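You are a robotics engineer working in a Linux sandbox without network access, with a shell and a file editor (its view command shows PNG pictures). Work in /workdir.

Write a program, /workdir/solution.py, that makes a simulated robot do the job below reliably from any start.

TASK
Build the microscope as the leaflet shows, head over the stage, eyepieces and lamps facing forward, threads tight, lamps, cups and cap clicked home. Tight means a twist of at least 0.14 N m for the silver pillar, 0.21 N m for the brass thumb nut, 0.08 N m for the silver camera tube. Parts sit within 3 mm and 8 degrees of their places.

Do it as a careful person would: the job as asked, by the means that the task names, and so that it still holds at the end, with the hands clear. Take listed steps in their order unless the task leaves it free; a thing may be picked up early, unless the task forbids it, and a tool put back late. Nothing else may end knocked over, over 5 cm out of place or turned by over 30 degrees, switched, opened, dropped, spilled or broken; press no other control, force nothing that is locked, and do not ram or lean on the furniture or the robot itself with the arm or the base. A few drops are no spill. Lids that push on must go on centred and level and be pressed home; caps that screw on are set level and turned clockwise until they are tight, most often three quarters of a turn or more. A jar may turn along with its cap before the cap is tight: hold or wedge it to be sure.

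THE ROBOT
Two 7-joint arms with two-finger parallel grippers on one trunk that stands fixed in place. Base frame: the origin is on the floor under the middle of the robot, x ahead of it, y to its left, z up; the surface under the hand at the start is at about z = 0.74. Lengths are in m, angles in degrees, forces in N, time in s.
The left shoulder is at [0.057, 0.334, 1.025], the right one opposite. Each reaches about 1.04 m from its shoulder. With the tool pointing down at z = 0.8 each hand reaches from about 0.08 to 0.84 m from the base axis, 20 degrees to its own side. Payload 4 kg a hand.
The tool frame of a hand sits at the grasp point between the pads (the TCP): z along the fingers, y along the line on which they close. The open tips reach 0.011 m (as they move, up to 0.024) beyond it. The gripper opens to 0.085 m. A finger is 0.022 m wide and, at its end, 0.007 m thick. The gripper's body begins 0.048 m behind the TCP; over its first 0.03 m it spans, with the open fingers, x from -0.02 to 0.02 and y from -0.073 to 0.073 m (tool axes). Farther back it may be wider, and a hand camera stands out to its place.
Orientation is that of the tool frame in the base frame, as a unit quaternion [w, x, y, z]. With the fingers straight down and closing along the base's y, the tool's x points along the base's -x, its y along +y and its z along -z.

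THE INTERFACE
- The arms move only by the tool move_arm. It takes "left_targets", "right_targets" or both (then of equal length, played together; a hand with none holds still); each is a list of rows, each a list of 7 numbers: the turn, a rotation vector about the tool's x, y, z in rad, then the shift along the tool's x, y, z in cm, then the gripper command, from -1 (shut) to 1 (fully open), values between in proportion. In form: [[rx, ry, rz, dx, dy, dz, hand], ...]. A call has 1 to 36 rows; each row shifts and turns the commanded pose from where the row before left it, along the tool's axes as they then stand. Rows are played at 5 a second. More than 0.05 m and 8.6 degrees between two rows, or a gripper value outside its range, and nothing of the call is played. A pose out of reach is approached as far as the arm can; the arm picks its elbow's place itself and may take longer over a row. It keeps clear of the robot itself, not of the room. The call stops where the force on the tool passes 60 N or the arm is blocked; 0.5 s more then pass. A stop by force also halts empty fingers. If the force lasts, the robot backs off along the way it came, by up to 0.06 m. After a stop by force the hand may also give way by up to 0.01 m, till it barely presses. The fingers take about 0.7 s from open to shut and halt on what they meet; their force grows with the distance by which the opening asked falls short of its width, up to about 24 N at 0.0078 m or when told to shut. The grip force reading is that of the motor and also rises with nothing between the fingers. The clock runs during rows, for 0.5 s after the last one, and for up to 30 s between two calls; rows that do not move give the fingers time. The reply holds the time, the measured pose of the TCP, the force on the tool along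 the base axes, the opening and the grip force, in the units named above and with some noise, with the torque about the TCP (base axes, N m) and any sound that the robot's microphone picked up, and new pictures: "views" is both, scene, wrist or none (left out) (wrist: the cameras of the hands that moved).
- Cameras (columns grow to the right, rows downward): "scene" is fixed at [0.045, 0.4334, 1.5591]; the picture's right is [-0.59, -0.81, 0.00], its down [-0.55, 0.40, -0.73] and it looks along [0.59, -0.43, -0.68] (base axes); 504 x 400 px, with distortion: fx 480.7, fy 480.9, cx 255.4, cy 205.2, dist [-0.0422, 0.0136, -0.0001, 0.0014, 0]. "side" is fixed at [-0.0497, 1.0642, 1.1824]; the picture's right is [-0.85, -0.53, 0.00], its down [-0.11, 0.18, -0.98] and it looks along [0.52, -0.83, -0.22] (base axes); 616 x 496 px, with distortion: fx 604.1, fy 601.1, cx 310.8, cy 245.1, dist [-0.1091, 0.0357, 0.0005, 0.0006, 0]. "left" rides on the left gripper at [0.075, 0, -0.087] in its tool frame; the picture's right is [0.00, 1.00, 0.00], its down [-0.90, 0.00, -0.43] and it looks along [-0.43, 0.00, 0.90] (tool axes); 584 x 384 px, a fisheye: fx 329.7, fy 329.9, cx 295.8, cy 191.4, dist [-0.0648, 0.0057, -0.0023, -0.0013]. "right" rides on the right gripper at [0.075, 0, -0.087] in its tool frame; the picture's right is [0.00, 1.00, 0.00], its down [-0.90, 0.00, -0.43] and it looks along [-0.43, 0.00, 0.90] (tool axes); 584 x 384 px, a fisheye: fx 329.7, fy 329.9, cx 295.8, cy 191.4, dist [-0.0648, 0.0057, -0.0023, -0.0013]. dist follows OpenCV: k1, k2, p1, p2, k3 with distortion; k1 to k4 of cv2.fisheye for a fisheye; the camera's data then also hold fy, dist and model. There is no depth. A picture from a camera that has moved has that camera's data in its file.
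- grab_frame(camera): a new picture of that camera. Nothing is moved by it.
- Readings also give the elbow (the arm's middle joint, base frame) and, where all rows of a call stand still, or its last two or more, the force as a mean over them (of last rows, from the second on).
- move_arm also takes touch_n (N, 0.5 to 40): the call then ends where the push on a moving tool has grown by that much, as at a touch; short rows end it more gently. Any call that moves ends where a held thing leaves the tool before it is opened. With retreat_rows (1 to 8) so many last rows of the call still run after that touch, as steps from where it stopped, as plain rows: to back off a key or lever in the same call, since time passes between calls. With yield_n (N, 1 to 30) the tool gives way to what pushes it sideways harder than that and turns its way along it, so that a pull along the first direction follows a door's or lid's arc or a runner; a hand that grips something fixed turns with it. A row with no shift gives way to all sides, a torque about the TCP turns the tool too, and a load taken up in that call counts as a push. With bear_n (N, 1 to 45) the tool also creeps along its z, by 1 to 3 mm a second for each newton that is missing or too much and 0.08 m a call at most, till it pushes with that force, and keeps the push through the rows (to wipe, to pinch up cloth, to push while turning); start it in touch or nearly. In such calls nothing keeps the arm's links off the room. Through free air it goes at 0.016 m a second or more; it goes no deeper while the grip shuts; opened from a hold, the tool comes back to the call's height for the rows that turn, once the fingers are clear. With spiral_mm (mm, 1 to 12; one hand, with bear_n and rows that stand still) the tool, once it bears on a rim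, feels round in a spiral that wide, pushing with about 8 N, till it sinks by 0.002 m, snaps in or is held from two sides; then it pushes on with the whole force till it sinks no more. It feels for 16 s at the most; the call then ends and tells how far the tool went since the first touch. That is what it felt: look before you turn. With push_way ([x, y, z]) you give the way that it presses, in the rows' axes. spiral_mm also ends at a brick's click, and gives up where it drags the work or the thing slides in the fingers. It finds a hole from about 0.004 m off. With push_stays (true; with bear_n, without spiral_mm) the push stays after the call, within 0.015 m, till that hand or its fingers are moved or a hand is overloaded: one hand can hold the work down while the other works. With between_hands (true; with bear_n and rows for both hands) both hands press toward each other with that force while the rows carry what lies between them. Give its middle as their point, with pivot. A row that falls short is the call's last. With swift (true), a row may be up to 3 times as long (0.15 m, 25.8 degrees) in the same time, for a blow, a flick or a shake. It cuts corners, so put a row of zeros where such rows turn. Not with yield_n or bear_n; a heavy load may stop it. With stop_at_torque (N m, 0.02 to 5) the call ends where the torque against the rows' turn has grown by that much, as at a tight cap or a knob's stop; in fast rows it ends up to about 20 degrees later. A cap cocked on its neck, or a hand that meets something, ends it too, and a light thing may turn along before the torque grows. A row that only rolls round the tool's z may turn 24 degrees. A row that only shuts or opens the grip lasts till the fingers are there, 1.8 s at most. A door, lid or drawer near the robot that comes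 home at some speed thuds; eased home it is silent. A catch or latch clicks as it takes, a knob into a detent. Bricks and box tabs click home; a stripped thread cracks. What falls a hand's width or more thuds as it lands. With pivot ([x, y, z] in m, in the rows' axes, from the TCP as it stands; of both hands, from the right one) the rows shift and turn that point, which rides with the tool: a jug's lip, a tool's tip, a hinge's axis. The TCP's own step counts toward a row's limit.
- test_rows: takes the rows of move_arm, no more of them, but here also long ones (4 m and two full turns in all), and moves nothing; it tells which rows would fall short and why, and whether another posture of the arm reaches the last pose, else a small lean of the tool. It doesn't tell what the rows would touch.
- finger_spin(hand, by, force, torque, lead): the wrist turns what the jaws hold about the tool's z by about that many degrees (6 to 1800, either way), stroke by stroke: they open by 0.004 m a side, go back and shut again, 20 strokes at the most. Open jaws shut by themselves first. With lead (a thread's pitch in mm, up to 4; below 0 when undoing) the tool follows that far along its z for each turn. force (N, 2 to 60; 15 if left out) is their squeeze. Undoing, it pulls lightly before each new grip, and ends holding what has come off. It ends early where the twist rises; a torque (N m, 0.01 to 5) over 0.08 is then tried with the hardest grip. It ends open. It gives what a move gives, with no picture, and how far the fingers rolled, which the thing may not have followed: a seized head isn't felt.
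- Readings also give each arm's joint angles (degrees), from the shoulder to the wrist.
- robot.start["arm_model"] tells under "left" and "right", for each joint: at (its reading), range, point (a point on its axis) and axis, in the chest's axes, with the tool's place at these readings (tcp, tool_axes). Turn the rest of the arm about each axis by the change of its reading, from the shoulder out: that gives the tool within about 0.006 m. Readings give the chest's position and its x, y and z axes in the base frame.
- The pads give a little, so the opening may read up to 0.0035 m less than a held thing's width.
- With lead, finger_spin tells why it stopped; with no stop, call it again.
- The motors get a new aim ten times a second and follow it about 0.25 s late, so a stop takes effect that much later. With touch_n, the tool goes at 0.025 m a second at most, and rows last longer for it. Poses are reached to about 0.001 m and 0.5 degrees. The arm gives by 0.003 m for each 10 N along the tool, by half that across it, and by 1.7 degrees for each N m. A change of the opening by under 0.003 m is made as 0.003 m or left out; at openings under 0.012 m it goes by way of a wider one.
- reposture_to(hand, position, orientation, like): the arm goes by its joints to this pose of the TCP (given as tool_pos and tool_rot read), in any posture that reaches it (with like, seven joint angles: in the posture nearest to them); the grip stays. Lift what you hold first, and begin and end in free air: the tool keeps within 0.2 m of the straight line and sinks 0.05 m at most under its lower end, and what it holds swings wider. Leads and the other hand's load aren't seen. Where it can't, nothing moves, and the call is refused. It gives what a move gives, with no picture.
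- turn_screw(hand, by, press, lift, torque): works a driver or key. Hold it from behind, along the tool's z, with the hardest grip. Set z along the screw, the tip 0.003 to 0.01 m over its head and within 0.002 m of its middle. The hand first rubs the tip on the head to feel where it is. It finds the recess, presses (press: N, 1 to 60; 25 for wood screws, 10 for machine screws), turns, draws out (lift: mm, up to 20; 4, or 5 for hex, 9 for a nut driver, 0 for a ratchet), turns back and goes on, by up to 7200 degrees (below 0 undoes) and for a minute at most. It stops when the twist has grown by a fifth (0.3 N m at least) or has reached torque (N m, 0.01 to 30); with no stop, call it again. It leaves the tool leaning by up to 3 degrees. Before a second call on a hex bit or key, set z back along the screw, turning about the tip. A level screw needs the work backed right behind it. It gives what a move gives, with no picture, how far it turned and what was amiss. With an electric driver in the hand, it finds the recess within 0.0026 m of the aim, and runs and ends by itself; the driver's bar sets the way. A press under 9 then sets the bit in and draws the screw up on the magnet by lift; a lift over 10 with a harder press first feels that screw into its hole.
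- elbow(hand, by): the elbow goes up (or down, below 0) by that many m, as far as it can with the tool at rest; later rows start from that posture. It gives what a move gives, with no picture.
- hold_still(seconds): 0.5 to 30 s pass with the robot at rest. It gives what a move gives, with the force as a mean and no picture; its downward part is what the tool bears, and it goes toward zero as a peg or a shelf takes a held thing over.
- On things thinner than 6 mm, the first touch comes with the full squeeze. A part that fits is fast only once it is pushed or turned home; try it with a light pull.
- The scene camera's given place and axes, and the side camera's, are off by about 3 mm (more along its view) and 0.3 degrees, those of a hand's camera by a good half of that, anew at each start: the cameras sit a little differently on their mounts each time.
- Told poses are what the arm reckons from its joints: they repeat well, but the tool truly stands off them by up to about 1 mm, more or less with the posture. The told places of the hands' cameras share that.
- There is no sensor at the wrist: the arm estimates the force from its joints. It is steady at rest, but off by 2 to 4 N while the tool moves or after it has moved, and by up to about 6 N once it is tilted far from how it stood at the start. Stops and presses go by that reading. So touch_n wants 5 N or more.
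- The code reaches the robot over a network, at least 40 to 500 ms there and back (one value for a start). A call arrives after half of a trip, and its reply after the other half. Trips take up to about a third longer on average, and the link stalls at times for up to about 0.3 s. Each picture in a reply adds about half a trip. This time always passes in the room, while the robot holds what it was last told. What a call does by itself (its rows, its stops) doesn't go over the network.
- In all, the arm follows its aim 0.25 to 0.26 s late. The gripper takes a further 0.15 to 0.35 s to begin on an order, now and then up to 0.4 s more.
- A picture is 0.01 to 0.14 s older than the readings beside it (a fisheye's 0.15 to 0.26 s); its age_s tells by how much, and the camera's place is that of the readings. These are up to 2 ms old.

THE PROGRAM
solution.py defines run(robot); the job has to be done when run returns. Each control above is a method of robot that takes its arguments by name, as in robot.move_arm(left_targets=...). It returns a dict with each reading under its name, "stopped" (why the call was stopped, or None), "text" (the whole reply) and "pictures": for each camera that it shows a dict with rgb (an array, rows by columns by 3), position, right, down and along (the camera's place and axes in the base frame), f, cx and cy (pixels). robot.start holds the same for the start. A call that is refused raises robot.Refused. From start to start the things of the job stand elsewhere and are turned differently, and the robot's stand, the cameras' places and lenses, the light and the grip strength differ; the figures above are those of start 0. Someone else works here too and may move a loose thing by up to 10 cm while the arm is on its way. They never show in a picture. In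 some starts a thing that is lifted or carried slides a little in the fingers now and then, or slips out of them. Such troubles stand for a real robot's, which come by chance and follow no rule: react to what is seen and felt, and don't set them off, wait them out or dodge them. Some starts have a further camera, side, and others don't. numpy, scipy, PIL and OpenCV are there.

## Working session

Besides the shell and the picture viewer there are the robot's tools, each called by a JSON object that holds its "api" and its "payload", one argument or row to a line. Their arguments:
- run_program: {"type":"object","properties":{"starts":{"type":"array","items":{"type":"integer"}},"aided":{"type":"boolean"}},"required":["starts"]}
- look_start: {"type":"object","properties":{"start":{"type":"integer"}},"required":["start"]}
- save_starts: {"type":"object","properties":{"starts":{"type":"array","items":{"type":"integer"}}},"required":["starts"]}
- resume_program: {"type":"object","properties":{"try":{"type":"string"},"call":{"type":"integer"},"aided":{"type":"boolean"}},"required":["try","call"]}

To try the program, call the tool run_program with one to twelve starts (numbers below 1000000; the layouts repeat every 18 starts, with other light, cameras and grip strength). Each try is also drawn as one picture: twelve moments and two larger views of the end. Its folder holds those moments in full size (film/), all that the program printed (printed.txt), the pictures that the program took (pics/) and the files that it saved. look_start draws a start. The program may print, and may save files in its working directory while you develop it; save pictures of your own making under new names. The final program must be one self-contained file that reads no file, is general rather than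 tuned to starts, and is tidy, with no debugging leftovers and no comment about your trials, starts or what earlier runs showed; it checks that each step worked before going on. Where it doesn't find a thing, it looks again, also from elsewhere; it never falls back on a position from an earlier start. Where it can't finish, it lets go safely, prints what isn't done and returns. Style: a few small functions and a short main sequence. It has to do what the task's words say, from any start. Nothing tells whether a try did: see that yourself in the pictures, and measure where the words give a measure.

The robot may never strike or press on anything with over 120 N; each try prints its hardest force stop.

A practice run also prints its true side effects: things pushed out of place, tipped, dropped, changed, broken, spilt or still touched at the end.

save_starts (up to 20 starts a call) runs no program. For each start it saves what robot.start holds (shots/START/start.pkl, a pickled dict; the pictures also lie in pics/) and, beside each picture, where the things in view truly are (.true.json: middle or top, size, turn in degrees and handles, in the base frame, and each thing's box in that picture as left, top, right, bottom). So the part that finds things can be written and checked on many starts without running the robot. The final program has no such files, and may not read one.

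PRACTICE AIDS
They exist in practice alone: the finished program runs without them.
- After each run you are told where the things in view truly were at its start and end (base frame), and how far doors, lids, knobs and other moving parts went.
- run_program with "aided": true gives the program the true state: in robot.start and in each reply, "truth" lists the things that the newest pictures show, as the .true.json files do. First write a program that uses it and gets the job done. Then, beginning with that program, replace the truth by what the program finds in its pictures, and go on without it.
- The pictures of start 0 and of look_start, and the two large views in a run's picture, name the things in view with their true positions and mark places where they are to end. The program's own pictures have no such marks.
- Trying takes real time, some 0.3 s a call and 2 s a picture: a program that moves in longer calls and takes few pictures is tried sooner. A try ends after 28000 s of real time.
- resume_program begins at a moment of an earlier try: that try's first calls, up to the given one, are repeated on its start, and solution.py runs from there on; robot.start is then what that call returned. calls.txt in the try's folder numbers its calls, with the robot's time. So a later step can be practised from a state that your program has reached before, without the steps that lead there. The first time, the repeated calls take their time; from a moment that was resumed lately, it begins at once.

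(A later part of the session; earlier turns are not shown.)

```bash
cd /workdir && cat src/f_find.py
```

```text
# ---------------------------------------------------------------- finding the parts

KIT = ["head", "focus arm", "foot", "sleeve", "camera", "nut", "eyepiece", "eyepiece", "cup", "cup", "tube", "cap"]
BORNE = {"tray": ON_TRAY, "foot": [("pillar", at(z=8))]}
TABLE_AREA = np.array([[0.28, -0.7], [1.0, 0.66]])
VIEWPOINTS = [(0.45, 0.4, 0), (0.53, 0.4, 15), (0.7, 0.4, 25), (0.7, 0.13, 25), (0.53, 0.13, 15), (0.45, 0.13, 0)]
LEVEL, ANY_WAY = freedom((5, 5, 0), (0, 0, 5)), freedom((2, 2, 2), (6, 6, 5))
SURE = 0.55  # the rating at which a search for a part ends
# The agreement with a picture at which a part counts as seen; shiny and grey parts have faint edges.
PLAIN = collections.defaultdict(lambda: 0.17, base=0.3, pillar=0.1, tube=0.12, cup=0.12, washer=0.14, cap=0.14)


def overview(bench):
    """Pictures of the whole table from both hands."""
    height, pictures = max([1.0] + [part.T[2, 3] + 0.18 for part in bench.parts if part.built_in]), []
    for arm in bench.free_arms():
        arm.opening, side = 0.0, np.sign(arm.shoulder[1])
        for x, y, tilt in VIEWPOINTS:
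            travel(bench, arm, arm.within_reach(pose(x, side * y, height, 180, tilt) @ DOWN))
            pictures.append(bench.look(arm))
    return pictures


def close_look(bench, point, arms, turns=ALL_ROUND, back=0.1):
    """A picture of a point from near by."""
    aims = np.array([pose(*point, turn, tilt) @ DOWN @ pose(z=-back - further)
                     for further in (0, 0.06, 0.12) for tilt in (0, 35, 20, 50) for turn in turns])
    dislike = 0.4 * (np.arange(len(aims)) // len(turns))
    costs = [rate(arm, bench.obstacles(arm), aims[:, None], 0.0) + dislike for arm in arms]
    which, k = np.unravel_index(np.argmin(costs), np.shape(costs))
    if np.isinf(costs[which][k]):
        return []
    arms[which].opening = 0.0
    travel(bench, arms[which], aims[k])
    return [bench.look(arms[which])]


def look_around(bench, point, back=0.1):
    """Pictures of a point from up to three sides."""
    return [picture for first in (60, 150, 240)
            for picture in close_look(bench, point, bench.free_arms(), range(first, first + 75, 15), back)]


def on_table(part, shift=5.0, turn=5.0):
    """The freedom of a part that rests on the table."""
    return part, pose(*part.T[:3, 3]), freedom((shift, shift, 0), (0, 0, turn))


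def best_of(bench, pictures, part, candidates, play=LEVEL):
    """Fits a part from each candidate pose and leaves it where it agrees best; returns that agreement."""
    group, results = bench.riding(part), []
    around, outline = bench.scene(group), part_patches(part.kind).reshape(-1, 3)
    for T in candidates:
        part.put(T, part.parent)
        near = [picture for picture in pictures if picture.shows(apply(T, outline)).mean() > 0.12]
        near.sort(key=lambda picture: norm(picture.eye - T[:3, 3]))
        free = [(part, T if part.built_in else pose(*apply(T, outline.mean(0))), play)]
        results.append((fit(near[:4], group, around, free, reaches=(10, 5)) if near else 0.0, part.T))
    agreement, T = max(results, key=lambda result: result[0])
    part.put(T, part.parent)
    dbg(f"   {part.kind} {T[:3, 3].round(3)} {yaw_of(T):.0f} tilt {angle(T[:3, 2], UP):.0f}", np.round(sorted(r[0] for r in results)[::-1][:3], 2)) if sys._getframe(1).f_code.co_name != 'ranking' else 0  # DBG
    return agreement


def spot(bench, pictures, kind):
    """Finds a part of the kit, with what it bears, and adds it to the bench; returns the pictures without it."""
    part = Part(kind, pose(0.6, 0, TABLE))
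    group = [part] + [Part(name, part.T @ place, part) for name, place in BORNE.get(kind, [])]
    bench.parts += group
    if kind == "leaflet":
        best_of(bench, pictures, part, search(pictures, group, (0.78, -0.35), (0.93, 0.35), [0], count=10))
        candidates = [part.T @ pose(y=y) for y in np.arange(-0.3, 0.3, 0.02)]
    else:
        candidates = search(pictures, group, *TABLE_AREA, [0] if kind in ROUND | {"foot"} else ALL_ROUND)
    best_of(bench, pictures, part, candidates)
    return [picture.blanked([solid for member in group for solid in member.scene()]) for picture in pictures]


def calibrate(bench, pictures, reaches):
    """Fits all that is known, and the way the cameras sit on the hands, to the pictures."""
    parts = [part for part in bench.parts if part.kind != "leaflet"]
    free = [on_table(part, 3, 2) for part in parts if part.parent is None]
    agreement = fit(pictures, parts, bench.scene(parts), free, bench.arms, reaches)
    dbg(f"calibrate {agreement:.2f}", *[dbg_off(np.eye(4), arm.mount) + ' ;' for arm in bench.arms])  # DBG


def survey(bench):
    """Finds the parts of the kit and the leaflet, and calibrates the cameras on them."""
    bench.parts = []
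    pictures = overview(bench)
    unexplained = spot(bench, spot(bench, pictures, "base"), "tray")
    calibrate(bench, pictures, (12, 6, 3))
    for kind in KIT + ["leaflet"]:
        unexplained = spot(bench, unexplained, kind)
    bench.wall = min([bench.wall] + [part.T[1, 3] - 0.13 for part in bench.parts])
    for arm in bench.arms[::-1]:
        for turns in (range(75, 135, 15), range(240, 300, 15)):
            pictures += close_look(bench, apply(bench.one("base").T, [0, 0, 0.022]), [arm], turns)
    calibrate(bench, pictures, (7, 3))
    bench.one("base").built_in = True


def sight(bench, pictures, part):
    """Fits a part, and all that it stands on, to new pictures; returns which of them is missing, if any."""
    root, group = part.root(), bench.riding(part.root())
    from_the_side = all(picture.T[2, 2] > -0.7 for picture in pictures)  # from there, distances are misjudged
    held = part.built_in and any(arm.steadies for arm in bench.arms)
    firm = held or part.built_in and from_the_side
    free = [on_table(root, *(1, 0.3) if firm else (2, 1) if root.built_in else (4, 3))]
    free += [(other, other.T, freedom(np.array([0.6, 0.6, 0]) * (other.kind == "head"), (0, 0, 3)))
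             for other in group if other is not root and other.kind not in ROUND and not firm]
    before = part.T  # DBG
    whole = fit(pictures, group, bench.scene(group), free, reaches=(12, 6, 3))
    if not part.built_in:
        fit(pictures, [part], bench.scene([part]), [on_table(part, 1, 2)])
    place = part.place
    own = fit(pictures[-1:], [part], bench.scene([part]), [on_table(part, 0.5, 0)], reaches=(3,))
    part.place = place
    dbg(f"   sight[{len(DBG['looks']) - 1}] {part.kind} {whole:.2f} {own:.2f} :", dbg_off(before, part.T))  # DBG
    if whole < (0.22 if root.built_in else 0.11) and not held:
        return root
    return part if own < PLAIN[part.kind] and part.kind != "base" else None


# ---------------------------------------------------------------- finding a part that has fallen or been moved

@functools.cache
def resting_poses(kind):
    """The poses in which a part can rest on a level surface at the origin, from upright to upside down."""
    if kind not in STRETCHES and kind != "focus arm":
        return [np.eye(4)]
    points = np.vstack([apply(solid.place, solid.edges(UP, 0.001)[:, :3]) for solid in SHAPES[kind]])
    hull, middle, poses = ConvexHull(points), skin(SHAPES[kind], 0.002).mean(0), []
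    rocking = np.array([(pose(yaw=turn) @ pose(pitch=2))[:3, 2] for turn in ([0, 180] if kind in ROUND else ALL_ROUND)])
    for down in sorted(hull.equations[:, :3], key=lambda down: down[2]):
        down = np.r_[norm(down[:2]), 0, down[2]] if kind in ROUND else down
        T = nudge(np.r_[0, 0, 0, unit(np.cross(down, -UP) + [0, 1e-9, 0]) * np.radians(angle(down, -UP))])
        corners = apply(T, points[hull.vertices] - middle)
        stable = (corners @ rocking.T).min(0).max() < corners[:, 2].min()
        if stable and all(angle(T[2, :3], other[2, :3]) > 12 for other in poses):
            poses.append(shifted(T, -apply(T, points)[:, 2].min() * UP))
    return poses[:-1] if kind in ("tube", "sleeve", "pillar") else poses


def places_to_try(bench, pictures, part, area):
    """Likely poses of a part in an area, resting in any way on the table, on the tray or on the base."""
    group, candidates, grounds = bench.riding(part), [], [(area, TABLE_TOP)]
    for bearer in (bench.one("tray"), bench.one("base")) if len(group) == 1 and part.kind != "base" else ():
        board = SHAPES[bearer.kind][0]
        corners = apply(bearer.T, skin([board]))[:, :2]
        shared = np.array([np.maximum(corners.min(0), area[0]), np.minimum(corners.max(0), area[1])])
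        grounds += [(shared, surface(TABLE + board.high[2], board.colour))] * int((shared[0] < shared[1]).all())
    for (where, ground), rest in itertools.product(grounds, resting_poses(part.kind)):
        part.put(pose(0.6, 0, ground[0][1][2, 3]) @ rest, None)
        turns = [0] if part.kind in ROUND | {"foot"} and abs(rest[2, 2]) > 0.99 else ALL_ROUND
        candidates += list(search(pictures, group, *where, turns, 8 if ground is TABLE_TOP else 3, ground))
    return candidates


class Evidence:
    """What some pictures tell about the pose of a part that may not be where it was."""

    def __init__(self, bench, pictures, part):
        self.bench, self.pictures, self.part, self.group = bench, pictures, part, bench.riding(part)
        self.outline, around = skin(SHAPES[part.kind], 0.005), bench.scene(self.group)
        self.surprises = [Surprise(picture, around) for picture in pictures]
        self.ground = [solid for solid in around if ball(*solid)[0][2] < TABLE + 0.021]

    def floats(self, T):
        """By how much the part would hang over the low things under it."""
        points = apply(T, self.outline)
        eye = points.mean(0) + 5 * UP
        return (cast(self.ground, eye, unit(points - eye))[0] - norm(points - eye)).min(initial=0.1)

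    def misplaced(self, T):
        """How unlikely a pose is, since the part would hang in the air or be sunk into something."""
        return 10 * abs(np.clip(self.floats(T), -0.025, 0.012))

    def explained(self, T):
        """How much of the pictures the part accounts for at a pose, and how much it should."""
        self.part.put(T, self.part.parent)
        scene = [solid for member in self.group for solid in member.scene()]
        return np.sum([surprise.explained(scene) for surprise in self.surprises] + [(0, 20)], 0)

    def merit(self, T):
        found, due = self.explained(T)
        return found - 1.5 * due * self.misplaced(T)

    def improved(self, T, rounds):
        """A pose after so many ever smaller moves by chance, of which only those for the better are kept."""
        chance, best, middle = np.random.default_rng(0), self.merit(T), self.outline.mean(0)
        play = np.r_[0.005, 0.005, 0.002, np.full(3, 0.007 / norm(self.outline - middle).max())]
        for size in np.geomspace(1, 0.15, rounds):
            frame = pose(*apply(T, middle))
            other = frame @ nudge(size * play * chance.normal(size=6) * chance.integers(2, size=6)) @ inv(frame) @ T
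            other = shifted(other, UP * -self.floats(other) * chance.integers(2))
            merit = self.merit(other)
            if merit > best:
                T, best = other, merit
        return T

    def ranking(self, expected, area, guesses=()):
        """Ratings and poses, the best first: of the expected ones, and of any in an area, resting or leaning."""
        others = [solid for other in self.bench.parts if other not in self.group and other.kind not in ("base", "tray")
                  for solid in other.scene()]
        resting = places_to_try(self.bench, [picture.blanked(others) for picture in self.pictures], self.part, area)
        resting = sorted(resting, key=self.merit, reverse=True)[:12]
        if self.part.kind == "pillar":  # its thin stud is easily overlooked
            resting += [T @ at(z=148, pitch=180) for T in resting[:3] if T[2, 2] < 0.5]
        doubt = 0.05 * (self.part.kind != "focus arm")  # small things that stand may seem to be upside down
        tries = [(T, LEVEL, 0.1) for T in expected] + [(T, LEVEL, -doubt * (1 - T[2, 2])) for T in resting]
        if len(self.group) == 1 and self.part.kind != "base":
            leaning = sorted((self.improved(T, 50) for T in [*guesses, *resting[:8]]), key=self.merit, reverse=True)[:3]
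            tries += [(self.improved(T, 120), ANY_WAY, -0.1 - doubt * (1 - T[2, 2])) for T in leaning]
        due, results = np.median([self.explained(T)[1] for T in resting[:5]]), []
        for T, play, bonus in tries:
            agreement = best_of(self.bench, self.pictures, self.part, [T], play)
            T = self.part.T
            misses = sum(gap(T, miss) < 0.008 and angle(T[:3, 2], miss[:3, 2]) < 20 for miss in self.part.misses)
            found, own_due = self.explained(T)
            bonus -= (bonus <= 0) * self.misplaced(T)
            share = max(found / max(due, own_due), agreement - 0.5)
            results.append((agreement + 0.7 * share + bonus - 0.12 * misses, T))
            DBG['why'][T.tobytes()] = f"{agreement:.2f} {found:.0f}/{own_due:.0f} {bonus:.2f}"  # DBG
        return sorted(results, key=lambda result: -result[0])


def find_again(bench, part):
    """Looks for a part near its last place and then all over the table; tells whether it had stayed in place."""
    dbg("find_again", part.kind, part.T[:3, 3].round(3), dbg_times())  # DBG
    last, parent, pictures, findings = part.T, part.parent, [], []
    toppled = [T @ pose(pitch=tilt) for T in part.likely if part.kind in ("clip", "lamp") for tilt in (20, 40)]
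    for place in [last[:3, 3], *part.trail, None]:
        pictures += overview(bench) if place is None else look_around(bench, place, 0.2)
        area = TABLE_AREA if place is None else place[:2] + [[-0.17], [0.17]]
        area = np.maximum(area, [TABLE_AREA[0, 0], bench.wall])
        guesses = Evidence(bench, pictures, part).ranking([last] + part.likely, area, toppled)
        for _ in range(2):
            guesses = [(rating, T) for rating, T in guesses if all(gap(T, seen) > 0.05 for _, seen in findings)]
            if guesses and guesses[0][0] > 0.25 and not any(rating > SURE for rating, _ in findings):
                dbg_pose("guess", part, *guesses[0])  # DBG
                part.put(guesses[0][1], parent)
                nearby = part.foothold() + [[-0.05], [0.05]]
                near = Evidence(bench, look_around(bench, part.middle()) or pictures, part)
                expected = [T for T in [last] + part.likely if gap(T, guesses[0][1]) < 0.02]
                findings.append(near.ranking(expected, nearby, [guesses[0][1]])[0])
                dbg_pose("found", part, *findings[-1])  # DBG
        part.put(last, parent)
        if any(rating > SURE for rating, _ in findings):
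            break
    rating, T = max(findings, key=lambda finding: finding[0], default=(0, last))
    if rating < 0.6 * SURE:
        raise Trouble(f"the {part.kind} is nowhere to be seen")
    stayed = gap(T, last) < 0.005 and angle(T[:3, 2], last[:3, 2]) < 15
    part.put(last if stayed and parent else T, parent if stayed else None)
    part.built_in, part.in_doubt = part.built_in and part.parent is parent, False
    return bool(stayed)
```

```bash
cd /workdir && sed -n 1,330p src/g_job.py
```

```text
# ---------------------------------------------------------------- handling a part

HOVER = 32  # mm; from here a part is lowered by touch, since it may have slid down in the fingers


def ease(arm, T, force=7.0, length=0.002):
    """Goes slowly toward a pose until something is touched; returns how far from it the hand ends."""
    arm.play(steps(arm.T, T, length), touch_n=force)
    return gap(arm.T, T)


def reach_for(bench, part, planner):
    """Brings an open hand before a part and makes sure that the part is there; returns the plan for it."""
    confirmed = []
    for _ in range(5):
        plan = planner()
        if plan is None:
            return None
        arm, pictures = plan.arm, []
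        part.put(plan.start, part.parent)
        arm.opening = plan.grip.opening
        dbg(f"  plan {part.kind} {arm.side} cost {plan.cost:.1f} tilt {angle(-plan.grip.T[:3, 2], UP):.0f} z {(plan.start @ plan.grip.T)[:3, 2].round(2)} x {(plan.start @ plan.grip.T)[:3, 0].round(2)}")  # DBG
        for back in (2 * BACK, BACK):
            stop = arm.within_reach(part.T @ plan.grip.T @ pose(z=-back))
            if back > BACK and np.isinf(rate(arm, bench.obstacles(arm), stop[None, None], OPEN)[0]):
                continue
            travel(bench, arm, stop)
            pictures.append(bench.look(arm))
            missing = sight(bench, pictures, part)
            if missing and missing not in confirmed:
                confirmed += [missing] * find_again(bench, missing)
                break
            if gap(part.T, plan.start) > 0.012:
                break
        else:
            return plan
    raise Trouble(f"the {part.kind} does not stay where it is seen")


def close_in(plan, part):
    """Brings the open fingers round a part; until that has proved right, its place is in doubt."""
    arm, tool, part.in_doubt = plan.arm, part.T @ plan.grip.T, True
    part.misses.append(part.T)
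    arm.go(tool @ pose(z=-BACK), 0.01)
    if ease(arm, tool, length=0.004) > 0.0025:
        raise Trouble(f"the {arm.side} hand met something on its way to the {part.kind}")
    arm.go(tool, exact=True)


def take_hold(plan, part):
    close_in(plan, part)
    plan.arm.set_opening(0.0)
    dbg(f"   grasp w {plan.arm.width / MM:.1f} of {plan.grip.width / MM:.1f} F {plan.arm.force}")  # DBG
    if not -0.008 < plan.arm.width - plan.grip.width < 0.003:
        raise Trouble(f"the fingers did not close on the {part.kind} as they should")
    plan.arm.held_width, part.in_doubt, part.misses = plan.arm.width, False, []


def grasp(bench, part, planner):
    """Closes a hand on a part; returns the plan for it, or None if there is none."""
    plan = reach_for(bench, part, planner)
    if plan is not None:
        take_hold(plan, part)
    return plan


def must(plan, what):
    if plan is None:
        raise Trouble(f"no hand can {what}")
    return plan


def release(arm):
    """Opens the fingers and draws the hand back."""
    arm.steadies, arm.held_width = False, 0.0
    arm.set_opening(min(arm.width + 0.016, OPEN) if arm.opening == 0 else arm.opening)
    arm.play(arm.within_reach(steps(arm.T, arm.T @ pose(z=-BACK), 0.012)))


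def lift(plan, part, by=0.025 * UP):
    arm = plan.arm
    part.put(arm.T @ inv(plan.grip.T), arm)
    part.likely = [part.T]
    dbg_drop(arm, part)  # DBG
    arm.go(shifted(arm.T, by), 0.005)


def set_down(bench, part, T):
    arm = part.parent
    travel(bench, arm, arm.within_reach(shifted(T, HOVER * MM * UP) @ inv(part.place)))
    part.likely.append(T)
    if ease(arm, shifted(T, 0.016 * UP) @ inv(part.place), length=0.004) < 0.002:
        ease(arm, shifted(T, -0.003 * UP) @ inv(part.place), 5.0)
    part.put(T, None)
    release(arm)
    if sight(bench, [bench.look(arm)], part):
        find_again(bench, part)


def free_spots(bench, part, rest, keep_clear):
    """Roomy places on both sides for a part that rests in a given way; if it lies, its top points to the robot."""
    scene = bench.scene(bench.riding(part))[1:] + list(keep_clear)
    scene += [solid for T in part.bad_spots for solid in placed(SHAPES[part.kind], T)]
    turns = [0] if part.kind in ROUND else yaw_of(bench.one("base").T) + np.arange(0, 360, 45)
    if abs(rest[2, 2]) < 0.9:
        turns = np.array([180, 140, 220]) - np.degrees(np.arctan2(rest[1, 2], rest[0, 2]))
    grid = np.array(list(itertools.product(np.arange(0.36, 0.7, 0.04), np.arange(-0.38, 0.4, 0.04), turns)))
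    spots, outline = flat_poses(grid) @ rest, part_patches(part.kind).reshape(-1, 3)[::3]
    room = clearance(scene, np.array([apply(T, outline) for T in spots]), enough=0.07)
    order = np.argsort(norm(abs(grid[:, :2]) - [0.48, 0.2]) - 4 * room)
    sides = [spots[order][(room[order] > 0.015) & (grid[order, 1] * side > 0)][:4 + 3 * len(turns)] for side in BOTH]
    return [T for pair in itertools.zip_longest(*sides) for T in pair if T is not None]


def plan_aside(bench, part, grips, sequel, keep_clear, arms=None):
    """The best way to a free spot, upright if that can be done, counting the cost of what follows from there."""
    plans = []
    for low, high in ((0.9, 2), (-0.7, 0.9), (-2, -0.7)):
        spots = [alike(part.kind, T) for rest in resting_poses(part.kind) if low < rest[2, 2] <= high
                 for T in free_spots(bench, part, rest, keep_clear)]
        while spots and len(plans) < 8:
            plan = plan_grip(bench, part, grips, np.concatenate(spots), 0.025 * UP, arms)
            if plan is None:
                break
            later = sequel(plan.goal)
            plan.cost += later
            plans.append(plan)
            spots = [poses for poses in spots if later > 2.5 and abs(poses - plan.goal).max((1, 2)).min() > 0.07]
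        if plans:
            return min(plans)
    return None


def pass_across(bench, part):
    """Has one hand hold up the focus arm that lies on its back, and the other take it from its top."""
    aloft = np.array([pose(x, 0, 1.1, roll=90 * side) @ at(yaw=turn) @ at(-52, 0, -25)
                      for x in (0.5, 0.58) for side in BOTH for turn in range(0, 360, 45)])
    giving = grasp(bench, part, lambda: plan_grip(bench, part, KNOB_BOTTOMS, aloft))
    if giving is None:
        return None
    giver, taker = giving.arm, bench.other(giving.arm)
    lift(giving, part)
    travel(bench, giver, giving.goal @ giving.grip.T)
    giver.steadies, taker.opening = True, giving.grip.opening
    taking = must(plan_grip(bench, part, KNOB_TOPS, arms=[taker]), "take over the focus arm")
    travel(bench, taker, part.T @ taking.grip.T @ pose(z=-BACK))
    take_hold(taking, part)
    part.put(taker.T @ inv(taking.grip.T), taker)
    part.likely = free_spots(bench, part, np.eye(4), ())[:1]
    release(giver)
    taker.steadies = True
    travel(bench, giver, giver.rest)
    taker.steadies = False
    return taking


def set_aside(bench, part, sequel=lambda T: 0, keep_clear=()):
    """Moves a part to a free spot, and stands it up as far as one grip allows; tells whether a hand could."""
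    dbg("set aside", part.kind)  # DBG
    if part.kind == "focus arm" and part.tilt() > 150:
        plan = pass_across(bench, part)
        plan = plan and must(plan_aside(bench, part, [plan.grip], sequel, keep_clear, [plan.arm]), "set it down")
    elif plan := grasp(bench, part, lambda: plan_aside(bench, part, grips_for(part), sequel, keep_clear)):
        lift(plan, part)
    if plan is not None:
        dbg("   to", (plan.goal[:3, 3] / MM).round(), f"tilt {angle(plan.goal[:3, 2], UP):.0f}")  # DBG
        part.bad_spots.append(plan.goal)
        set_down(bench, part, plan.goal)
        part.bad_spots.pop()
    return plan is not None


def make_room(bench, part):
    """Sets aside the nearest of the loose things that may keep the hands from a part."""
    def distance(other):
        return clearance(part.scene(), apply(other.T, part_patches(other.kind)), enough=0.06).min()

    near = [other for other in bench.loose() if other is not part and distance(other) < 0.05]
    if not any(set_aside(bench, other) for other in sorted(near, key=distance)):
        raise Trouble(f"no hand can take the {part.kind} where it is")


# ---------------------------------------------------------------- the steps of the leaflet

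@dataclass
class Seat:
    """Where a part belongs on its bearer, and how it gets there; lengths in mm."""
    part: Part
    bearer: Part
    place: np.ndarray
    depth: float  # over this length it slides in or on
    above: float = 0.0  # it is let go this high: to drop the rest, or to stand on the start of its thread
    drops: bool = False
    clicks: bool = False
    lead: float = 0.0
    twist: float = 0.0  # N m, with a margin over what counts as tight
    steady: bool = False  # the left hand holds the head meanwhile
    turn: float = 0.0  # it goes on turned by so many degrees
    screwed: float = 0.0

    @property
    def rim(self):
        """So far short the part stays if it misses the way in."""
        return self.depth - self.above

    def pose(self, height=0.0, turn=0.0):
        return self.bearer.T @ self.place @ at(z=height, yaw=turn)

    def offset(self):
        """The part's pose as seen from its seat."""
        return inv(self.pose()) @ self.part.T

    def short(self):
        """How many mm the part is short of where it is to be let go."""
        return self.offset()[2, 3] / MM - self.above

    def under_left_arm(self):
        """Whether the part stands where the left arm will be in the way of fetching it."""
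        return self.steady and self.part.T[1, 3] > self.bearer.T[1, 3] + 0.1

    def tool(self, height):
        """The pose of the hand that holds the part so many mm over its seat."""
        return self.pose(height, self.turn) @ inv(self.part.place)


def leaflet(bench):
    """The leaflet's steps, in their order."""
    one, base, head = bench.one, bench.one("base"), bench.one("head")
    return [
        Seat(one("plate"), base, at(40, 0, 22), 2),
        *[Seat(clip, base, at(-8, 20 * s, 22), 13) for clip, s in zip(bench.all("clip"), BOTH)],
        Seat(one("pillar"), base, at(-75, 0, 30), 13, above=6, lead=1.5, twist=0.3),
        *[Seat(lamp, base, at(0, 66 * s, 22), 10, clicks=True) for lamp, s in zip(bench.all("lamp"), BOTH)],
        Seat(one("sleeve"), base, at(-75, 0, 30), 178),
        Seat(one("ring"), base, at(-75, 0, 125), 83, above=18, drops=True),
        Seat(one("focus arm"), base, at(-75, 0, 129), 79, turn=20),  # the nut will drag it clockwise
        Seat(one("washer"), base, at(-75, 0, 179), 29, above=4.5, drops=True),
        Seat(one("nut"), base, at(-75, 0, 181.5), 27, above=7.5, lead=1.25, twist=0.33),
        Seat(one("cap"), base, at(-75, 0, 199), 9, clicks=True),
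        Seat(head, one("focus arm"), at(115, 0, -28), 50),
        Seat(one("tube"), head, at(-11, 0, 118), 9, above=3.8, lead=1.0, twist=0.2, steady=True),
        Seat(one("camera"), head, at(-11, 0, 146.5), 20, steady=True),
        *[Seat(eyepiece, head, mouth @ at(z=-20), 20, steady=True)
          for eyepiece, mouth in zip(bench.all("eyepiece"), EYE_TUBES)],
        *[Seat(cup, head, mouth @ at(z=24), 6, clicks=True, steady=True)
          for cup, mouth in zip(bench.all("cup"), EYE_TUBES)],
    ]


def plan_step(bench, seat):
    """The best way to bring a step's part to its seat, if there is any; a fallen clip or lamp may go in askew."""
    part, T = seat.part, seat.pose(seat.above, seat.turn)
    grips, lead_in = grips_for(part), (seat.rim + 14) * MM * T[:3, 2]
    plan = plan_grip(bench, part, grips, alike(part.kind, T), lead_in)
    if plan is None and part.kind in ("clip", "lamp") and part.tilt() > 30:
        turns = np.sign(seat.place[1, 3]) * np.arange(-30, 121 if part.kind == "clip" else 330, 30)
        plan = plan_grip(bench, part, grips, np.array([seat.pose(0, turn) for turn in turns]), lead_in)
    return plan


def imagined(bench, steps):
    """Copies of the bench and of steps on it, to try things out in thought."""
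    return copy.deepcopy((bench, steps), {id(bench.robot): bench.robot})


def step_cost(bench, seat):
    """A function that tells what a step would cost with its part at a given pose, and the hands as they are now."""
    def cost(T):
        seat.part.put(T, None)
        plan = plan_step(bench, seat)
        return plan.cost + 10 * seat.under_left_arm() if plan else 100

    bench, seat = imagined(bench, seat)
    return cost


def plan_hold(bench):
    return plan_grip(bench, bench.one("head"), HEAD_HOLDS, arms=bench.arms[1:])


def workable(bench, B):
    """Whether the hands reach the top of the microscope if its base stands at B."""
    right, over_pillar = bench.arms[0], B @ at(-75, 0, 275) @ DOWN
    x, y, _ = over_pillar[:3, 3] - right.shoulder
    leaning = pose(*over_pillar[:3, 3], 180 + np.degrees(np.arctan2(y, x)), 14) @ DOWN
    by_right = np.array([leaning, B @ at(29, 0, 328) @ DOWN, *[B @ at(100, 32 * s, 300) @ DOWN for s in BOTH]])
    return (right.span(by_right) < SPAN).all() and min(arm.span(over_pillar) for arm in bench.arms) < SPAN


def draw_near(bench, slack=0.0):
    """Slides the base along itself toward the robot until the hands reach the top of the microscope."""
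    base = bench.one("base")
    for _ in range(3):
        way = -np.sign(base.T[0, 0]) * base.T[:3, 0]
        far = next((d for d in np.arange(0, 0.25, 0.005) if workable(bench, shifted(base.T, d * way))), 0)
        if far <= slack:
            return
        dbg(f"draw near {far:.3f} from", base.T[:2, 3].round(3), f"{yaw_of(base.T):.1f}")  # DBG
        pull = (far + 0.012) * way
        track = [solid for share in (0, 0.5, 1) for solid in placed(SHAPES["base"][:1], shifted(base.T, share * pull))]
        for part in bench.loose():
            if clearance(track[1:], apply(part.T, part_patches(part.kind))).min() < 0.012:
                set_aside(bench, part, keep_clear=track)
        plan = grasp(bench, base, lambda: plan_grip(bench, base, GRIPS["base"], shifted(base.T, pull)[None]))
        arm = must(plan, "move the base").arm
        goal = shifted(arm.T, pull)
        arm.play([*steps(arm.T, goal, 0.005), goal])
        arm.play([arm.T @ inv(goal) @ arm.T])
        base.put(arm.T @ inv(plan.grip.T), None)
        release(arm)
        level = pose(*base.T[:2, 3], TABLE, yaw_of(base.T))
        best_of(bench, [bench.look(arm)], base, [level @ at(-75, yaw=turn) @ at(75) for turn in range(-6, 7, 3)])


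def lay_out(bench, seats):
    """Thinks the job through, and moves the parts that no hand could take at their turn while there is room."""
    future, seats_then = imagined(bench, seats)
    left = future.arms[1]
    for seat, then in zip(seats, seats_then):
        hold = plan_hold(future) if then.steady and not left.steadies else None
        if hold:
            left.T, left.steadies = then.bearer.T @ hold.grip.T, True
            left.q = left.follow(left.rest_joints, glide(left.rest, left.T[None], np.linspace(0.1, 1, 12)))[0][0, -1]
        if seat.part in bench.loose() and (then.under_left_arm() or plan_step(future, then) is None):
            set_aside(bench, seat.part, step_cost(future, then))
        then.part.put(then.pose(), then.bearer)
```

```bash
cd /workdir && sed -n 330,640p src/g_job.py
```

```text
def take(bench, seat):
    """Picks up a step's part by a grip that also suits its seat; tells whether there was such a grip."""
    part = seat.part
    plan = grasp(bench, part, lambda: plan_step(bench, seat))
    if plan is not None:
        seat.turn = yaw_of(inv(seat.pose()) @ plan.goal)
        off_the_seat = (seat.pose(seat.depth + 14) - part.T)[:3, 3]
        lift(plan, part, off_the_seat if part.parent is seat.bearer else 0.025 * UP)
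    return plan is not None


def feel_down(seat):
    """Lowers a held part toward its seat until it meets something; tells whether it is then well past the rim."""
    arm, axis = seat.part.parent, seat.pose()[:3, 2]
    ease(arm, shifted(arm.T, -axis * (seat.short() + 3 * (not seat.drops)) * MM), 6.0)
    dbg(f"   short {seat.short():.1f}", dbg_off(seat.pose(seat.above, seat.turn), seat.part.T))  # DBG
    return seat.short() < np.clip(seat.rim - 5, 3.5 if seat.clicks else 2, 12)


def spiral_in(seat):
    """Finds a deep seat by feeling round on its rim; tells whether that worked."""
    arm, axis = seat.part.parent, seat.pose()[:3, 2]
    for attempt, width in enumerate((4, 6, 4, 4)):
        before = seat.short()
        arm.play([arm.T] * 5, bear_n=8, spiral_mm=width, push_way=[float(v) for v in -axis @ arm.T[:3, :3]])
        if feel_down(seat):
            return True
        if attempt and seat.short() > before - 5:
            break
    return False


def hop_in(seat):
    """Finds a shallow seat without a sideways push: of many spots, it is where the part goes deepest."""
    def hop(spot):
        height = seat.short() + seat.depth + 2
        arm.play([shifted(arm.T, axis * (seat.rim + 2) * MM)] * 2 + [shifted(seat.tool(height), spot @ across)] * 2)
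        return feel_down(seat)

    arm, axis = seat.part.parent, seat.pose()[:3, 2]
    across = np.array([np.cross(arm.T[:3, 1], axis), arm.T[:3, 1]]) * MM
    spots = np.array([(1.3 * (i + j % 2 / 2), 1.13 * j) for i in range(-9, 10) for j in range(-3, 4)])
    swing = 0.035 * gap(arm.T, seat.part.T) / MM  # a long part is off mostly by a swing between the fingers
    far = norm(spots / [np.hypot(1, swing), 1])
    spots, shorts = spots[np.argsort(far)[:(far < 3.2).sum()]], [seat.short()]
    for spot in spots[1:]:
        if hop(spot):
            return True
        shorts.append(seat.short())
        if min(shorts) < sorted(shorts)[-2] - seat.rim / 2:
            if min(shorts) < shorts[-1]:
                hop(spots[np.argmin(shorts)])
            if seat.short() < min(shorts) + seat.rim / 4:
                return True
    return False


def press_home(seat, heard):
    """Pushes a held part on, a little at a time, until it clicks; then takes the load off."""
    arm, axis, start = seat.part.parent, seat.pose()[:3, 2], seat.short()
    for _ in range(12):
        if arm.clicks == heard and arm.force @ axis < 34 and seat.short() > start - 7:
            arm.play([shifted(arm.T, -0.00125 * k * axis) for k in (1, 2)])
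            dbg(f"   press F {arm.force @ axis:.0f}", dbg_off(seat.pose(0, seat.turn), seat.part.T))  # DBG
    arm.play([shifted(arm.T, 0.0003 * max(arm.force @ axis, 0) * axis)])
    return arm.clicks > heard


def check(bench, pictures, part, heights=(0,)):
    """Makes sure from pictures that a part sits on its seat, and notes how it is turned there."""
    home, turns = part.place, [0] if part.kind in ROUND else range(-24, 25, 6)
    sight(bench, pictures, part)
    candidates = [part.parent.T @ home @ at(z=height, yaw=turn) for height in heights for turn in turns]
    agreement = best_of(bench, pictures, part, candidates, freedom((0.3, 0.3, 0.3), (0, 0, 3)))
    off = inv(home) @ part.place
    if off[2, 3] > 0.003:
        part.built_in = False
        raise Trouble(f"the {part.kind} is stuck")
    part.place = home @ at(yaw=yaw_of(off))
    if agreement < PLAIN[part.kind] and not find_again(bench, part):
        raise Trouble(f"the {part.kind} is not on its seat")


def put_on(bench, seat):
    """Brings a held part over its seat, lets it down there and lets go."""
    part, arm, base = seat.part, seat.part.parent, seat.bearer.root()
    travel(bench, arm, arm.within_reach(seat.tool(seat.depth + HOVER)))
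    if sight(bench, [bench.look(arm)], seat.bearer) is base:
        base.in_doubt = True
        raise Trouble("the base is not where it was")
    home, heard = seat.pose(seat.above * (not seat.drops), seat.turn), arm.clicks
    part.likely.append(home)
    if ease(arm, seat.tool(seat.depth + 14), length=0.004) < 0.002:
        arm.go(seat.tool(seat.depth + 13), exact=True)
    inside = feel_down(seat) or (hop_in if seat.rim < 15 else spiral_in)(seat)
    if not inside or seat.clicks and not press_home(seat, heard):
        arm.go(shifted(arm.T, home[:3, 2] * (seat.rim + 14) * MM), 0.005)
        raise Trouble(f"the {part.kind} does not go home")
    height = (inv(home) @ part.T)[2, 3] / MM * (not seat.clicks)
    part.put(home, seat.bearer)
    part.built_in = True
    release(arm)
    check(bench, [bench.look(arm)], part, [0, height] if height > 4.5 and not seat.drops else [0])
    dbg("  seated", dbg_off(seat.pose(), part.T))  # DBG


def steady(bench):
    """Has the left hand take hold of the head, bring it exactly over the stage, and keep it there."""
    head, arm = bench.one("head"), bench.arms[1]
    if not arm.steadies:
        must(grasp(bench, head, lambda: plan_hold(bench)), "hold the head")
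        arm.steadies, ideal = True, bench.one("base").T @ OVER_THE_STAGE
        dbg("   steady", dbg_off(head.T, ideal))  # DBG
        arm.go(ideal @ inv(head.T) @ arm.T, 0.002)
        head.put(ideal, head.parent)


def let_go_of_head(bench):
    if bench.arms[1].steadies:
        release(bench.arms[1])


def tighten(bench, seat):
    """Screws a part down from above until a second try turns it no further."""
    part, whole_thread = seat.part, 360 * seat.above / seat.lead
    upright = [grip for grip in GRIPS[part.kind] if grip.T[2, 2] < -0.999]
    plan = must(reach_for(bench, part, lambda: plan_grip(bench, part, upright)), f"turn the {part.kind}")
    arm = plan.arm
    close_in(plan, part)
    for _ in range(int(whole_thread / 720) + 5):
        reply = arm.call("finger_spin", hand=arm.side, by=720, force=30, torque=seat.twist, lead=seat.lead)
        dbg("   spin", reply["fingers rolled"], (reply["stopped"] or "")[:30], f"z {arm.T[2, 3] / MM:.1f}")  # DBG
        seat.screwed += reply["fingers rolled"]
        if reply["fingers rolled"] < 12 and "torque asked" in reply["text"] and seat.screwed > 0.4 * whole_thread:
            break
    else:
        part.built_in, seat.screwed = False, 0.0
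    arm.opening, part.in_doubt, part.misses = arm.width, False, []
    if not part.built_in:
        if part.kind == "tube" and part.trail:  # its two ends look alike, but only one has a thread
            part.put(part.T @ at(z=48, pitch=180), None)
        raise Trouble(f"the {part.kind} does not screw down tight")
    part.put(seat.pose(), seat.bearer)
    release(arm)
    check(bench, [bench.look(arm)], part)


def swivel(bench, seat, turn):
    """Turns a part on its seat until it points so many degrees from forward."""
    part = seat.part
    grips = RING_HOLDS if part.kind == "focus arm" else GRIPS[part.kind]
    plan = grasp(bench, part, lambda: plan_grip(bench, part, grips, seat.pose(0, turn)[None]))
    arm = must(plan, f"turn the {part.kind}").arm
    now = yaw_of(seat.offset())
    arm.play([seat.pose(0, way) @ plan.grip.T for way in np.linspace(now, turn, 2 + int(abs(turn - now)))[1:]])
    part.put(seat.pose(0, turn), seat.bearer)
    arm.go(part.T @ plan.grip.T, 0.002, exact=True)
    release(arm)
    check(bench, [bench.look(arm)], part)
    dbg("  aligned", part.kind, dbg_off(seat.pose(), part.T))  # DBG


def align(bench, seat, play=4.0):
    """Turns a clip or a lamp in its socket until it faces forward."""
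    for _ in range(8):
        now = yaw_of(seat.offset())
        if abs(now) < play:
            return
        swivel(bench, seat, now - np.clip(now, -45, 45))
    raise Trouble(f"the {seat.part.kind} does not face forward")


def centre_ring(bench, seat):
    """Swings the clamped focus arm over the stage: only clockwise, since the other way loosens the nut."""
    check(bench, close_look(bench, apply(seat.part.T, [0.08, 0, 0.02]), bench.arms), seat.part)
    for _ in range(4):
        if yaw_of(seat.offset()) < -1.2:
            swivel(bench, seat, 12)
            break
        if yaw_of(seat.offset()) < 0.7:
            return
        swivel(bench, seat, 0)
    raise Trouble("the focus arm is not clamped over the stage")


def build_in(bench, seats, seat):
    """One step of the leaflet, from wherever an earlier attempt has left it."""
    part = seat.part
    dbg("STEP", part.kind, dbg_times())  # DBG
    if not bench.one("pillar").built_in:
        draw_near(bench, 0.005)
    if part.parent is None and gap(part.T, seat.pose(seat.above)) < 0.003 + seat.above * MM:
        part.put(seat.pose(seat.above * (not seat.drops), yaw_of(seat.offset())), seat.bearer)
        part.built_in = not seat.clicks
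    for _ in range(6):
        if seat.steady:
            steady(bench)
        if part.built_in:
            break
        if take(bench, seat):
            put_on(bench, seat)
        else:
            sequel = step_cost(bench, seat)
            let_go_of_head(bench)
            if not set_aside(bench, part, sequel):
                make_room(bench, part)
    if not part.built_in:
        raise Trouble(f"no hand can bring the {part.kind} to its place")
    if seat.lead:
        tighten(bench, seat)
    if part.kind in ("clip", "lamp"):
        align(bench, seat)
    if part.kind == "nut":
        centre_ring(bench, next(seat for seat in seats if seat.part.kind == "focus arm"))


def inspect(bench, seats):
    """Looks the microscope over from several sides, and puts right what has been turned or pushed out of line."""
    base, head = bench.one("base"), bench.one("head")
    for _ in range(3):
        let_go_of_head(bench)
        pictures = look_around(bench, apply(base.T, [0.02, 0, 0.11]))
        for _ in range(2):
            sight(bench, pictures, head)
        off = inv(base.T @ OVER_THE_STAGE) @ head.T
        dbg("head", dbg_off(np.eye(4), off), len(pictures), dbg_times())  # DBG
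        if norm(off[:2, 3]) < 0.002 and abs(yaw_of(off)) < 4:
            break
        steady(bench)
    else:
        raise Trouble("the head does not stay over the stage")
    for seat in seats:
        if seat.part.kind == "lamp":
            check(bench, pictures, seat.part)
            align(bench, seat, 6.5)


# ---------------------------------------------------------------- the job

ATTEMPTS = 8


def empty_hands(bench):
    """Puts what a hand still holds back where it came from, lets go of all else, and takes the hands away."""
    for arm in sorted(bench.arms, key=lambda arm: bool(bench.riding(arm))):
        arm.call("hold_still", seconds=1)
        held = next((part for part in bench.parts if part.parent is arm), None)
        if held and not arm.has_lost_hold():
            set_down(bench, held, held.likely[0])
        elif gap(arm.T, arm.rest) > 0.01:
            if held:
                first, last = (np.r_[(T @ held.place)[:2, 3], TABLE] for T in (arm.last_hold, arm.T))
                held.trail = list(np.linspace(first, last, 2 + int(norm(last - first) / 0.25))[1:])
                held.put(pose(*first), None)
                held.in_doubt = True
            release(arm)
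        travel(bench, arm, arm.rest)


def insist(bench, action, *arguments):
    """Tries an action several times; after a mishap it empties the hands and looks for what may have moved."""
    for arm in bench.arms:
        arm.dead_ends = []
    for attempt in range(ATTEMPTS):
        try:
            if attempt:
                empty_hands(bench)
                for part in bench.parts:
                    if part.in_doubt:
                        find_again(bench, part)
            return action(bench, *arguments)
        except (Trouble, ValueError):
            dbg("TROUBLE", sys.exc_info()[1] if sys.exc_info()[0] is Trouble else traceback.format_exc())  # DBG
            if attempt == ATTEMPTS - 1:
                raise


def withdraw(bench):
    for arm in bench.arms:
        travel(bench, arm, arm.rest)


def run(robot):
    bench, to_do = Bench(robot), ["finding the parts"]
    try:
        insist(bench, survey)
        seats = leaflet(bench)
        to_do = [f"fitting the {seat.part.kind}" for seat in seats] + ["the last check"]
        insist(bench, draw_near)
        dbg("SURVEYED", dbg_times())  # DBG
        insist(bench, lay_out, seats)
        for seat in seats:
            if dbg_step(bench, seats, seat): continue  # DBG
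            insist(bench, build_in, seats, seat)
            to_do.pop(0)
        insist(bench, inspect, seats)
        dbg("DONE", dbg_times())  # DBG
        print("The microscope is built.")
    except Exception as trouble:
        dbg(traceback.format_exc()[-1500:])  # DBG
        print(f"Stopped: {trouble}. Not done: {', '.join(to_do)}.")
        with contextlib.suppress(Trouble):
            empty_hands(bench)
    with contextlib.suppress(Trouble):
        insist(bench, withdraw)
    dbg_save(bench)  # DBG
```

```bash
cd /workdir && cat par.sh && cat t40.py && cat t43.py && cat dev.py | head -40
```

```text
#!/bin/bash
export OMP_NUM_THREADS=1 OPENBLAS_NUM_THREADS=1
python3 $1 $2 > v/o1.txt 2>&1 & python3 $1 $3 > v/o2.txt 2>&1; wait; cat v/o1.txt v/o2.txt
from cases import *
ims=[]
def show(kind,R,t):
    out=[]; kept=[]
    for r,T in R:
        if all(gap(T,U)>0.006 or angle(T[:3,2],U[:3,2])>12 for U in kept): kept.append(T); out.append(f"{r:.2f} {err(kind,T,t)} ({DBG['why'][T.tobytes()]})")
    return ' ; '.join(out[:2])
for src in sys.argv[1:]:
    run,st=map(int,src.split(':')[:2]); L,S=slips(run,st)
    for kind,I in S:
        if src.count(':')>1 and kind not in src.split(':')[2].split(','): continue
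        b,part,pics,t,origin=setup(run,st,L,kind,I); last=part.T; t0=time.process_time()
        R=Evidence(b,pics[:3],part).ranking([last,origin],last[:2,3]+[[-.17],[.17]],[origin@pose(pitch=p) for p in (20,40) if kind in ("clip","lamp")]); part.put(R[0][1],None); c=part.middle()
        if t and norm(t['centre']-c)>0.04: c=np.array(t['centre'])
        P=sorted([p for p in pics[3:] if p.shows([c])[0]],key=lambda p:norm(p.eye-c)+angle(c-p.eye,p.T[:3,2])/300)[:3] or pics[:3]
        E=Evidence(b,P,part); R2=E.ranking([T for T in (last,origin) if gap(T,R[0][1])<.02],(c if part.tilt()>30 or t else part.T[:3,3])[:2]+[[-.05],[.05]],[R[0][1]]); T=R2[0][1]
        print(st,I[0],kind,f'| {R[0][0]:.2f}',err(kind,R[0][1],t),'||',show(kind,R2,t),f'{time.process_time()-t0:.0f}s',flush=True)
        part.put(T,None); c=part.middle(); p=min(P,key=lambda p:-p.shows(apply(T,E.outline)).mean()+norm(p.eye-c))
        im=cv2.resize(overlay(p,[part],b.scene([part]),k=3,crop=(c,max(30,1.1*330*norm(E.outline-E.outline.mean(0)).max()/norm(p.eye-c))),raw=p.raw),(200,200),interpolation=cv2.INTER_AREA); cv2.putText(im,f'{st} {kind} {I[0]}',(3,14),0,.5,(0,255,255)); ims.append(im)
pickle.dump(ims,open(f'v/ims_{sys.argv[1].split(":")[1]}.pkl','wb'))
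# t43.py SRC:seed... fell parts near their place, run the kinematic rescue only
from fake import *
def trial(src,seed,kinds):
    r=np.random.default_rng(seed); real_set=set_aside; log=[]
    def before(b,seat):
        p=seat.part
        if getattr(p,'felled',0) or p.kind not in kinds: return
        p.felled=1; R=[T for T in resting_poses(p.kind) if T[2,2]<float(__import__("os").environ.get("Z",0.9))]; pts=part_patches(p.kind)
        if not R: return
        for k in range(300):
            T=pose(*(p.T[:2,3]+r.normal(0,.03+k*.001,2)),TABLE,r.uniform(0,360))@R[r.integers(len(R))]
            room=clearance(b.scene([p])[1:],apply(T,pts),enough=.1).min()
            if T[0,3]<0.8 and room>0.01: break
        p.put(T,None); log.append(f'\n  {p.kind} {p.tilt():.0f} at {(T[:2,3]/MM).round()} az {np.degrees(np.arctan2(T[1,2],T[0,2])):.0f} room {room/MM:.0f}')
    def sa(bench,part,*a,**k):
        real_set(bench,part,*a,**k); log.append(f'>{part.tilt():.0f}') if getattr(part,'felled',0) else 0
    def step(bench,seats,seat):
        if seat.part.kind in kinds:
            t0=time.process_time()
            try: insist(bench,G['build_in'],seats,seat); log.append(f'ok {time.process_time()-t0:.0f}s'); return True
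            except Trouble as e: log.append(f'LOST {e}'); empty_hands(bench)
        seat.part.put(seat.pose(),seat.bearer); seat.part.built_in=True; return True
    G.update(set_aside=sa,dbg_step=step,ATTEMPTS=3,inspect=lambda *a:None)
    import io
    with contextlib.redirect_stdout(io.StringIO()) as o: dry(src,before)
    G['set_aside']=real_set; print('==',src,*log,flush=True)
    if 'Traceback' in o.getvalue(): print(o.getvalue()[-600:])
for a in sys.argv[1:]:
    src,seed,kinds=a.split('/'); trial(src,int(seed),kinds.replace('_',' ').split(',') if kinds else list(STRETCHES)+['focus arm'])
import re,pickle,time,types,glob,sys,geo
exec(''.join(open(f).read() for f in sorted(glob.glob('/workdir/src/[0a-z]_*.py'))))
def dbg(*a): print(*a)
np.set_printoptions(precision=2,suppress=True,linewidth=220)
NAMES={'microscope base':'base','black stage plate':'plate','stage clip':'clip','blue spacer sleeve':'sleeve','red thrust ring':'ring','focus arm':'focus arm','steel washer':'washer','microscope head':'head','green eyepiece camera':'camera','eyepiece':'eyepiece','spot lamp':'lamp','silver pillar':'pillar','brass thumb nut':'nut'}
STARTS=[0,1,2,3,5,6,7,8,10,12,14,16]
def truth_parts(truth):
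    out=[]
    for t in truth:
        k=NAMES.get(t['name'])
        if k in (None,'plate','clip','washer','lamp'): continue
        T=pose(*t['centre'][:2],TABLE,t['yaw']-90)
        if k=='ring':
            tray=Part('tray',T); out+=[tray]+[Part(n,T@p,tray) for n,p in ON_TRAY]
        elif k=='pillar': foot=Part('foot',T); out+=[foot,Part(k,T@at(z=8),foot)]
        else: out.append(Part(k,T@at({'focus arm':-64.5,'head':-8}.get(k,0))))
    return out
def dataset(st,use_tool=False):
    log=pickle.load(open(f'/workdir/runs/019_start{st}/log.pkl','rb')); R=types.SimpleNamespace(start=geo.start(st))
    arms={s:Arm(R,s) for s in ('left','right')}; pics=[]
    for l in log:
        A=arms[l['side']]; O=arms['left' if l['side']=='right' else 'right']
        A.T,A.q=l['T'],l['q']; O.T,O.q=O.rest,O.rest_joints
        p=Picture(l['pic'],A,placed(hand_shape(OPEN),A.T)+O.body()); p.raw=l['pic']['rgb']
        if use_tool: p.told=A.T@LENS_PLACE
        pics.append(p)
    import json
    truth=json.load(open(f'/workdir/shots/{st}/pics/000_scene.true.json'))['things']
    for l in log:
        for t in l['truth']:
            if not any(t['name']==u['name'] and norm(np.subtract(t['centre'],u['centre']))<0.005 for u in truth): truth.append(t)
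    return arms,pics,truth_parts(truth)
def overlay(p,parts,around=None,k=2,crop=None,raw=None):
    im=np.nan_to_num(p.rgb,nan=0) if raw is None else raw
    im=cv2.resize((255*(im/255.)**0.7).astype(np.uint8)[:,:,::-1],None,fx=k,fy=k,interpolation=cv2.INTER_CUBIC)
    scene=(around or TABLE_TOP)+[s for q in parts for s in q.scene()]
    for q in parts:
        e=Edges(p,q,scene,3); o,m=e.match(np.zeros(len(e.points)),0.8)
        for uv,mm in zip(p.project(e.points),m):
            u,v=np.round((uv+.5)*k-.5).astype(int); cv2.circle(im,(int(u),int(v)),1 if k>2 else 0,(0,255,0) if mm>0.5 else (0,255,255) if mm>0.2 else (0,0,255),-1)
```

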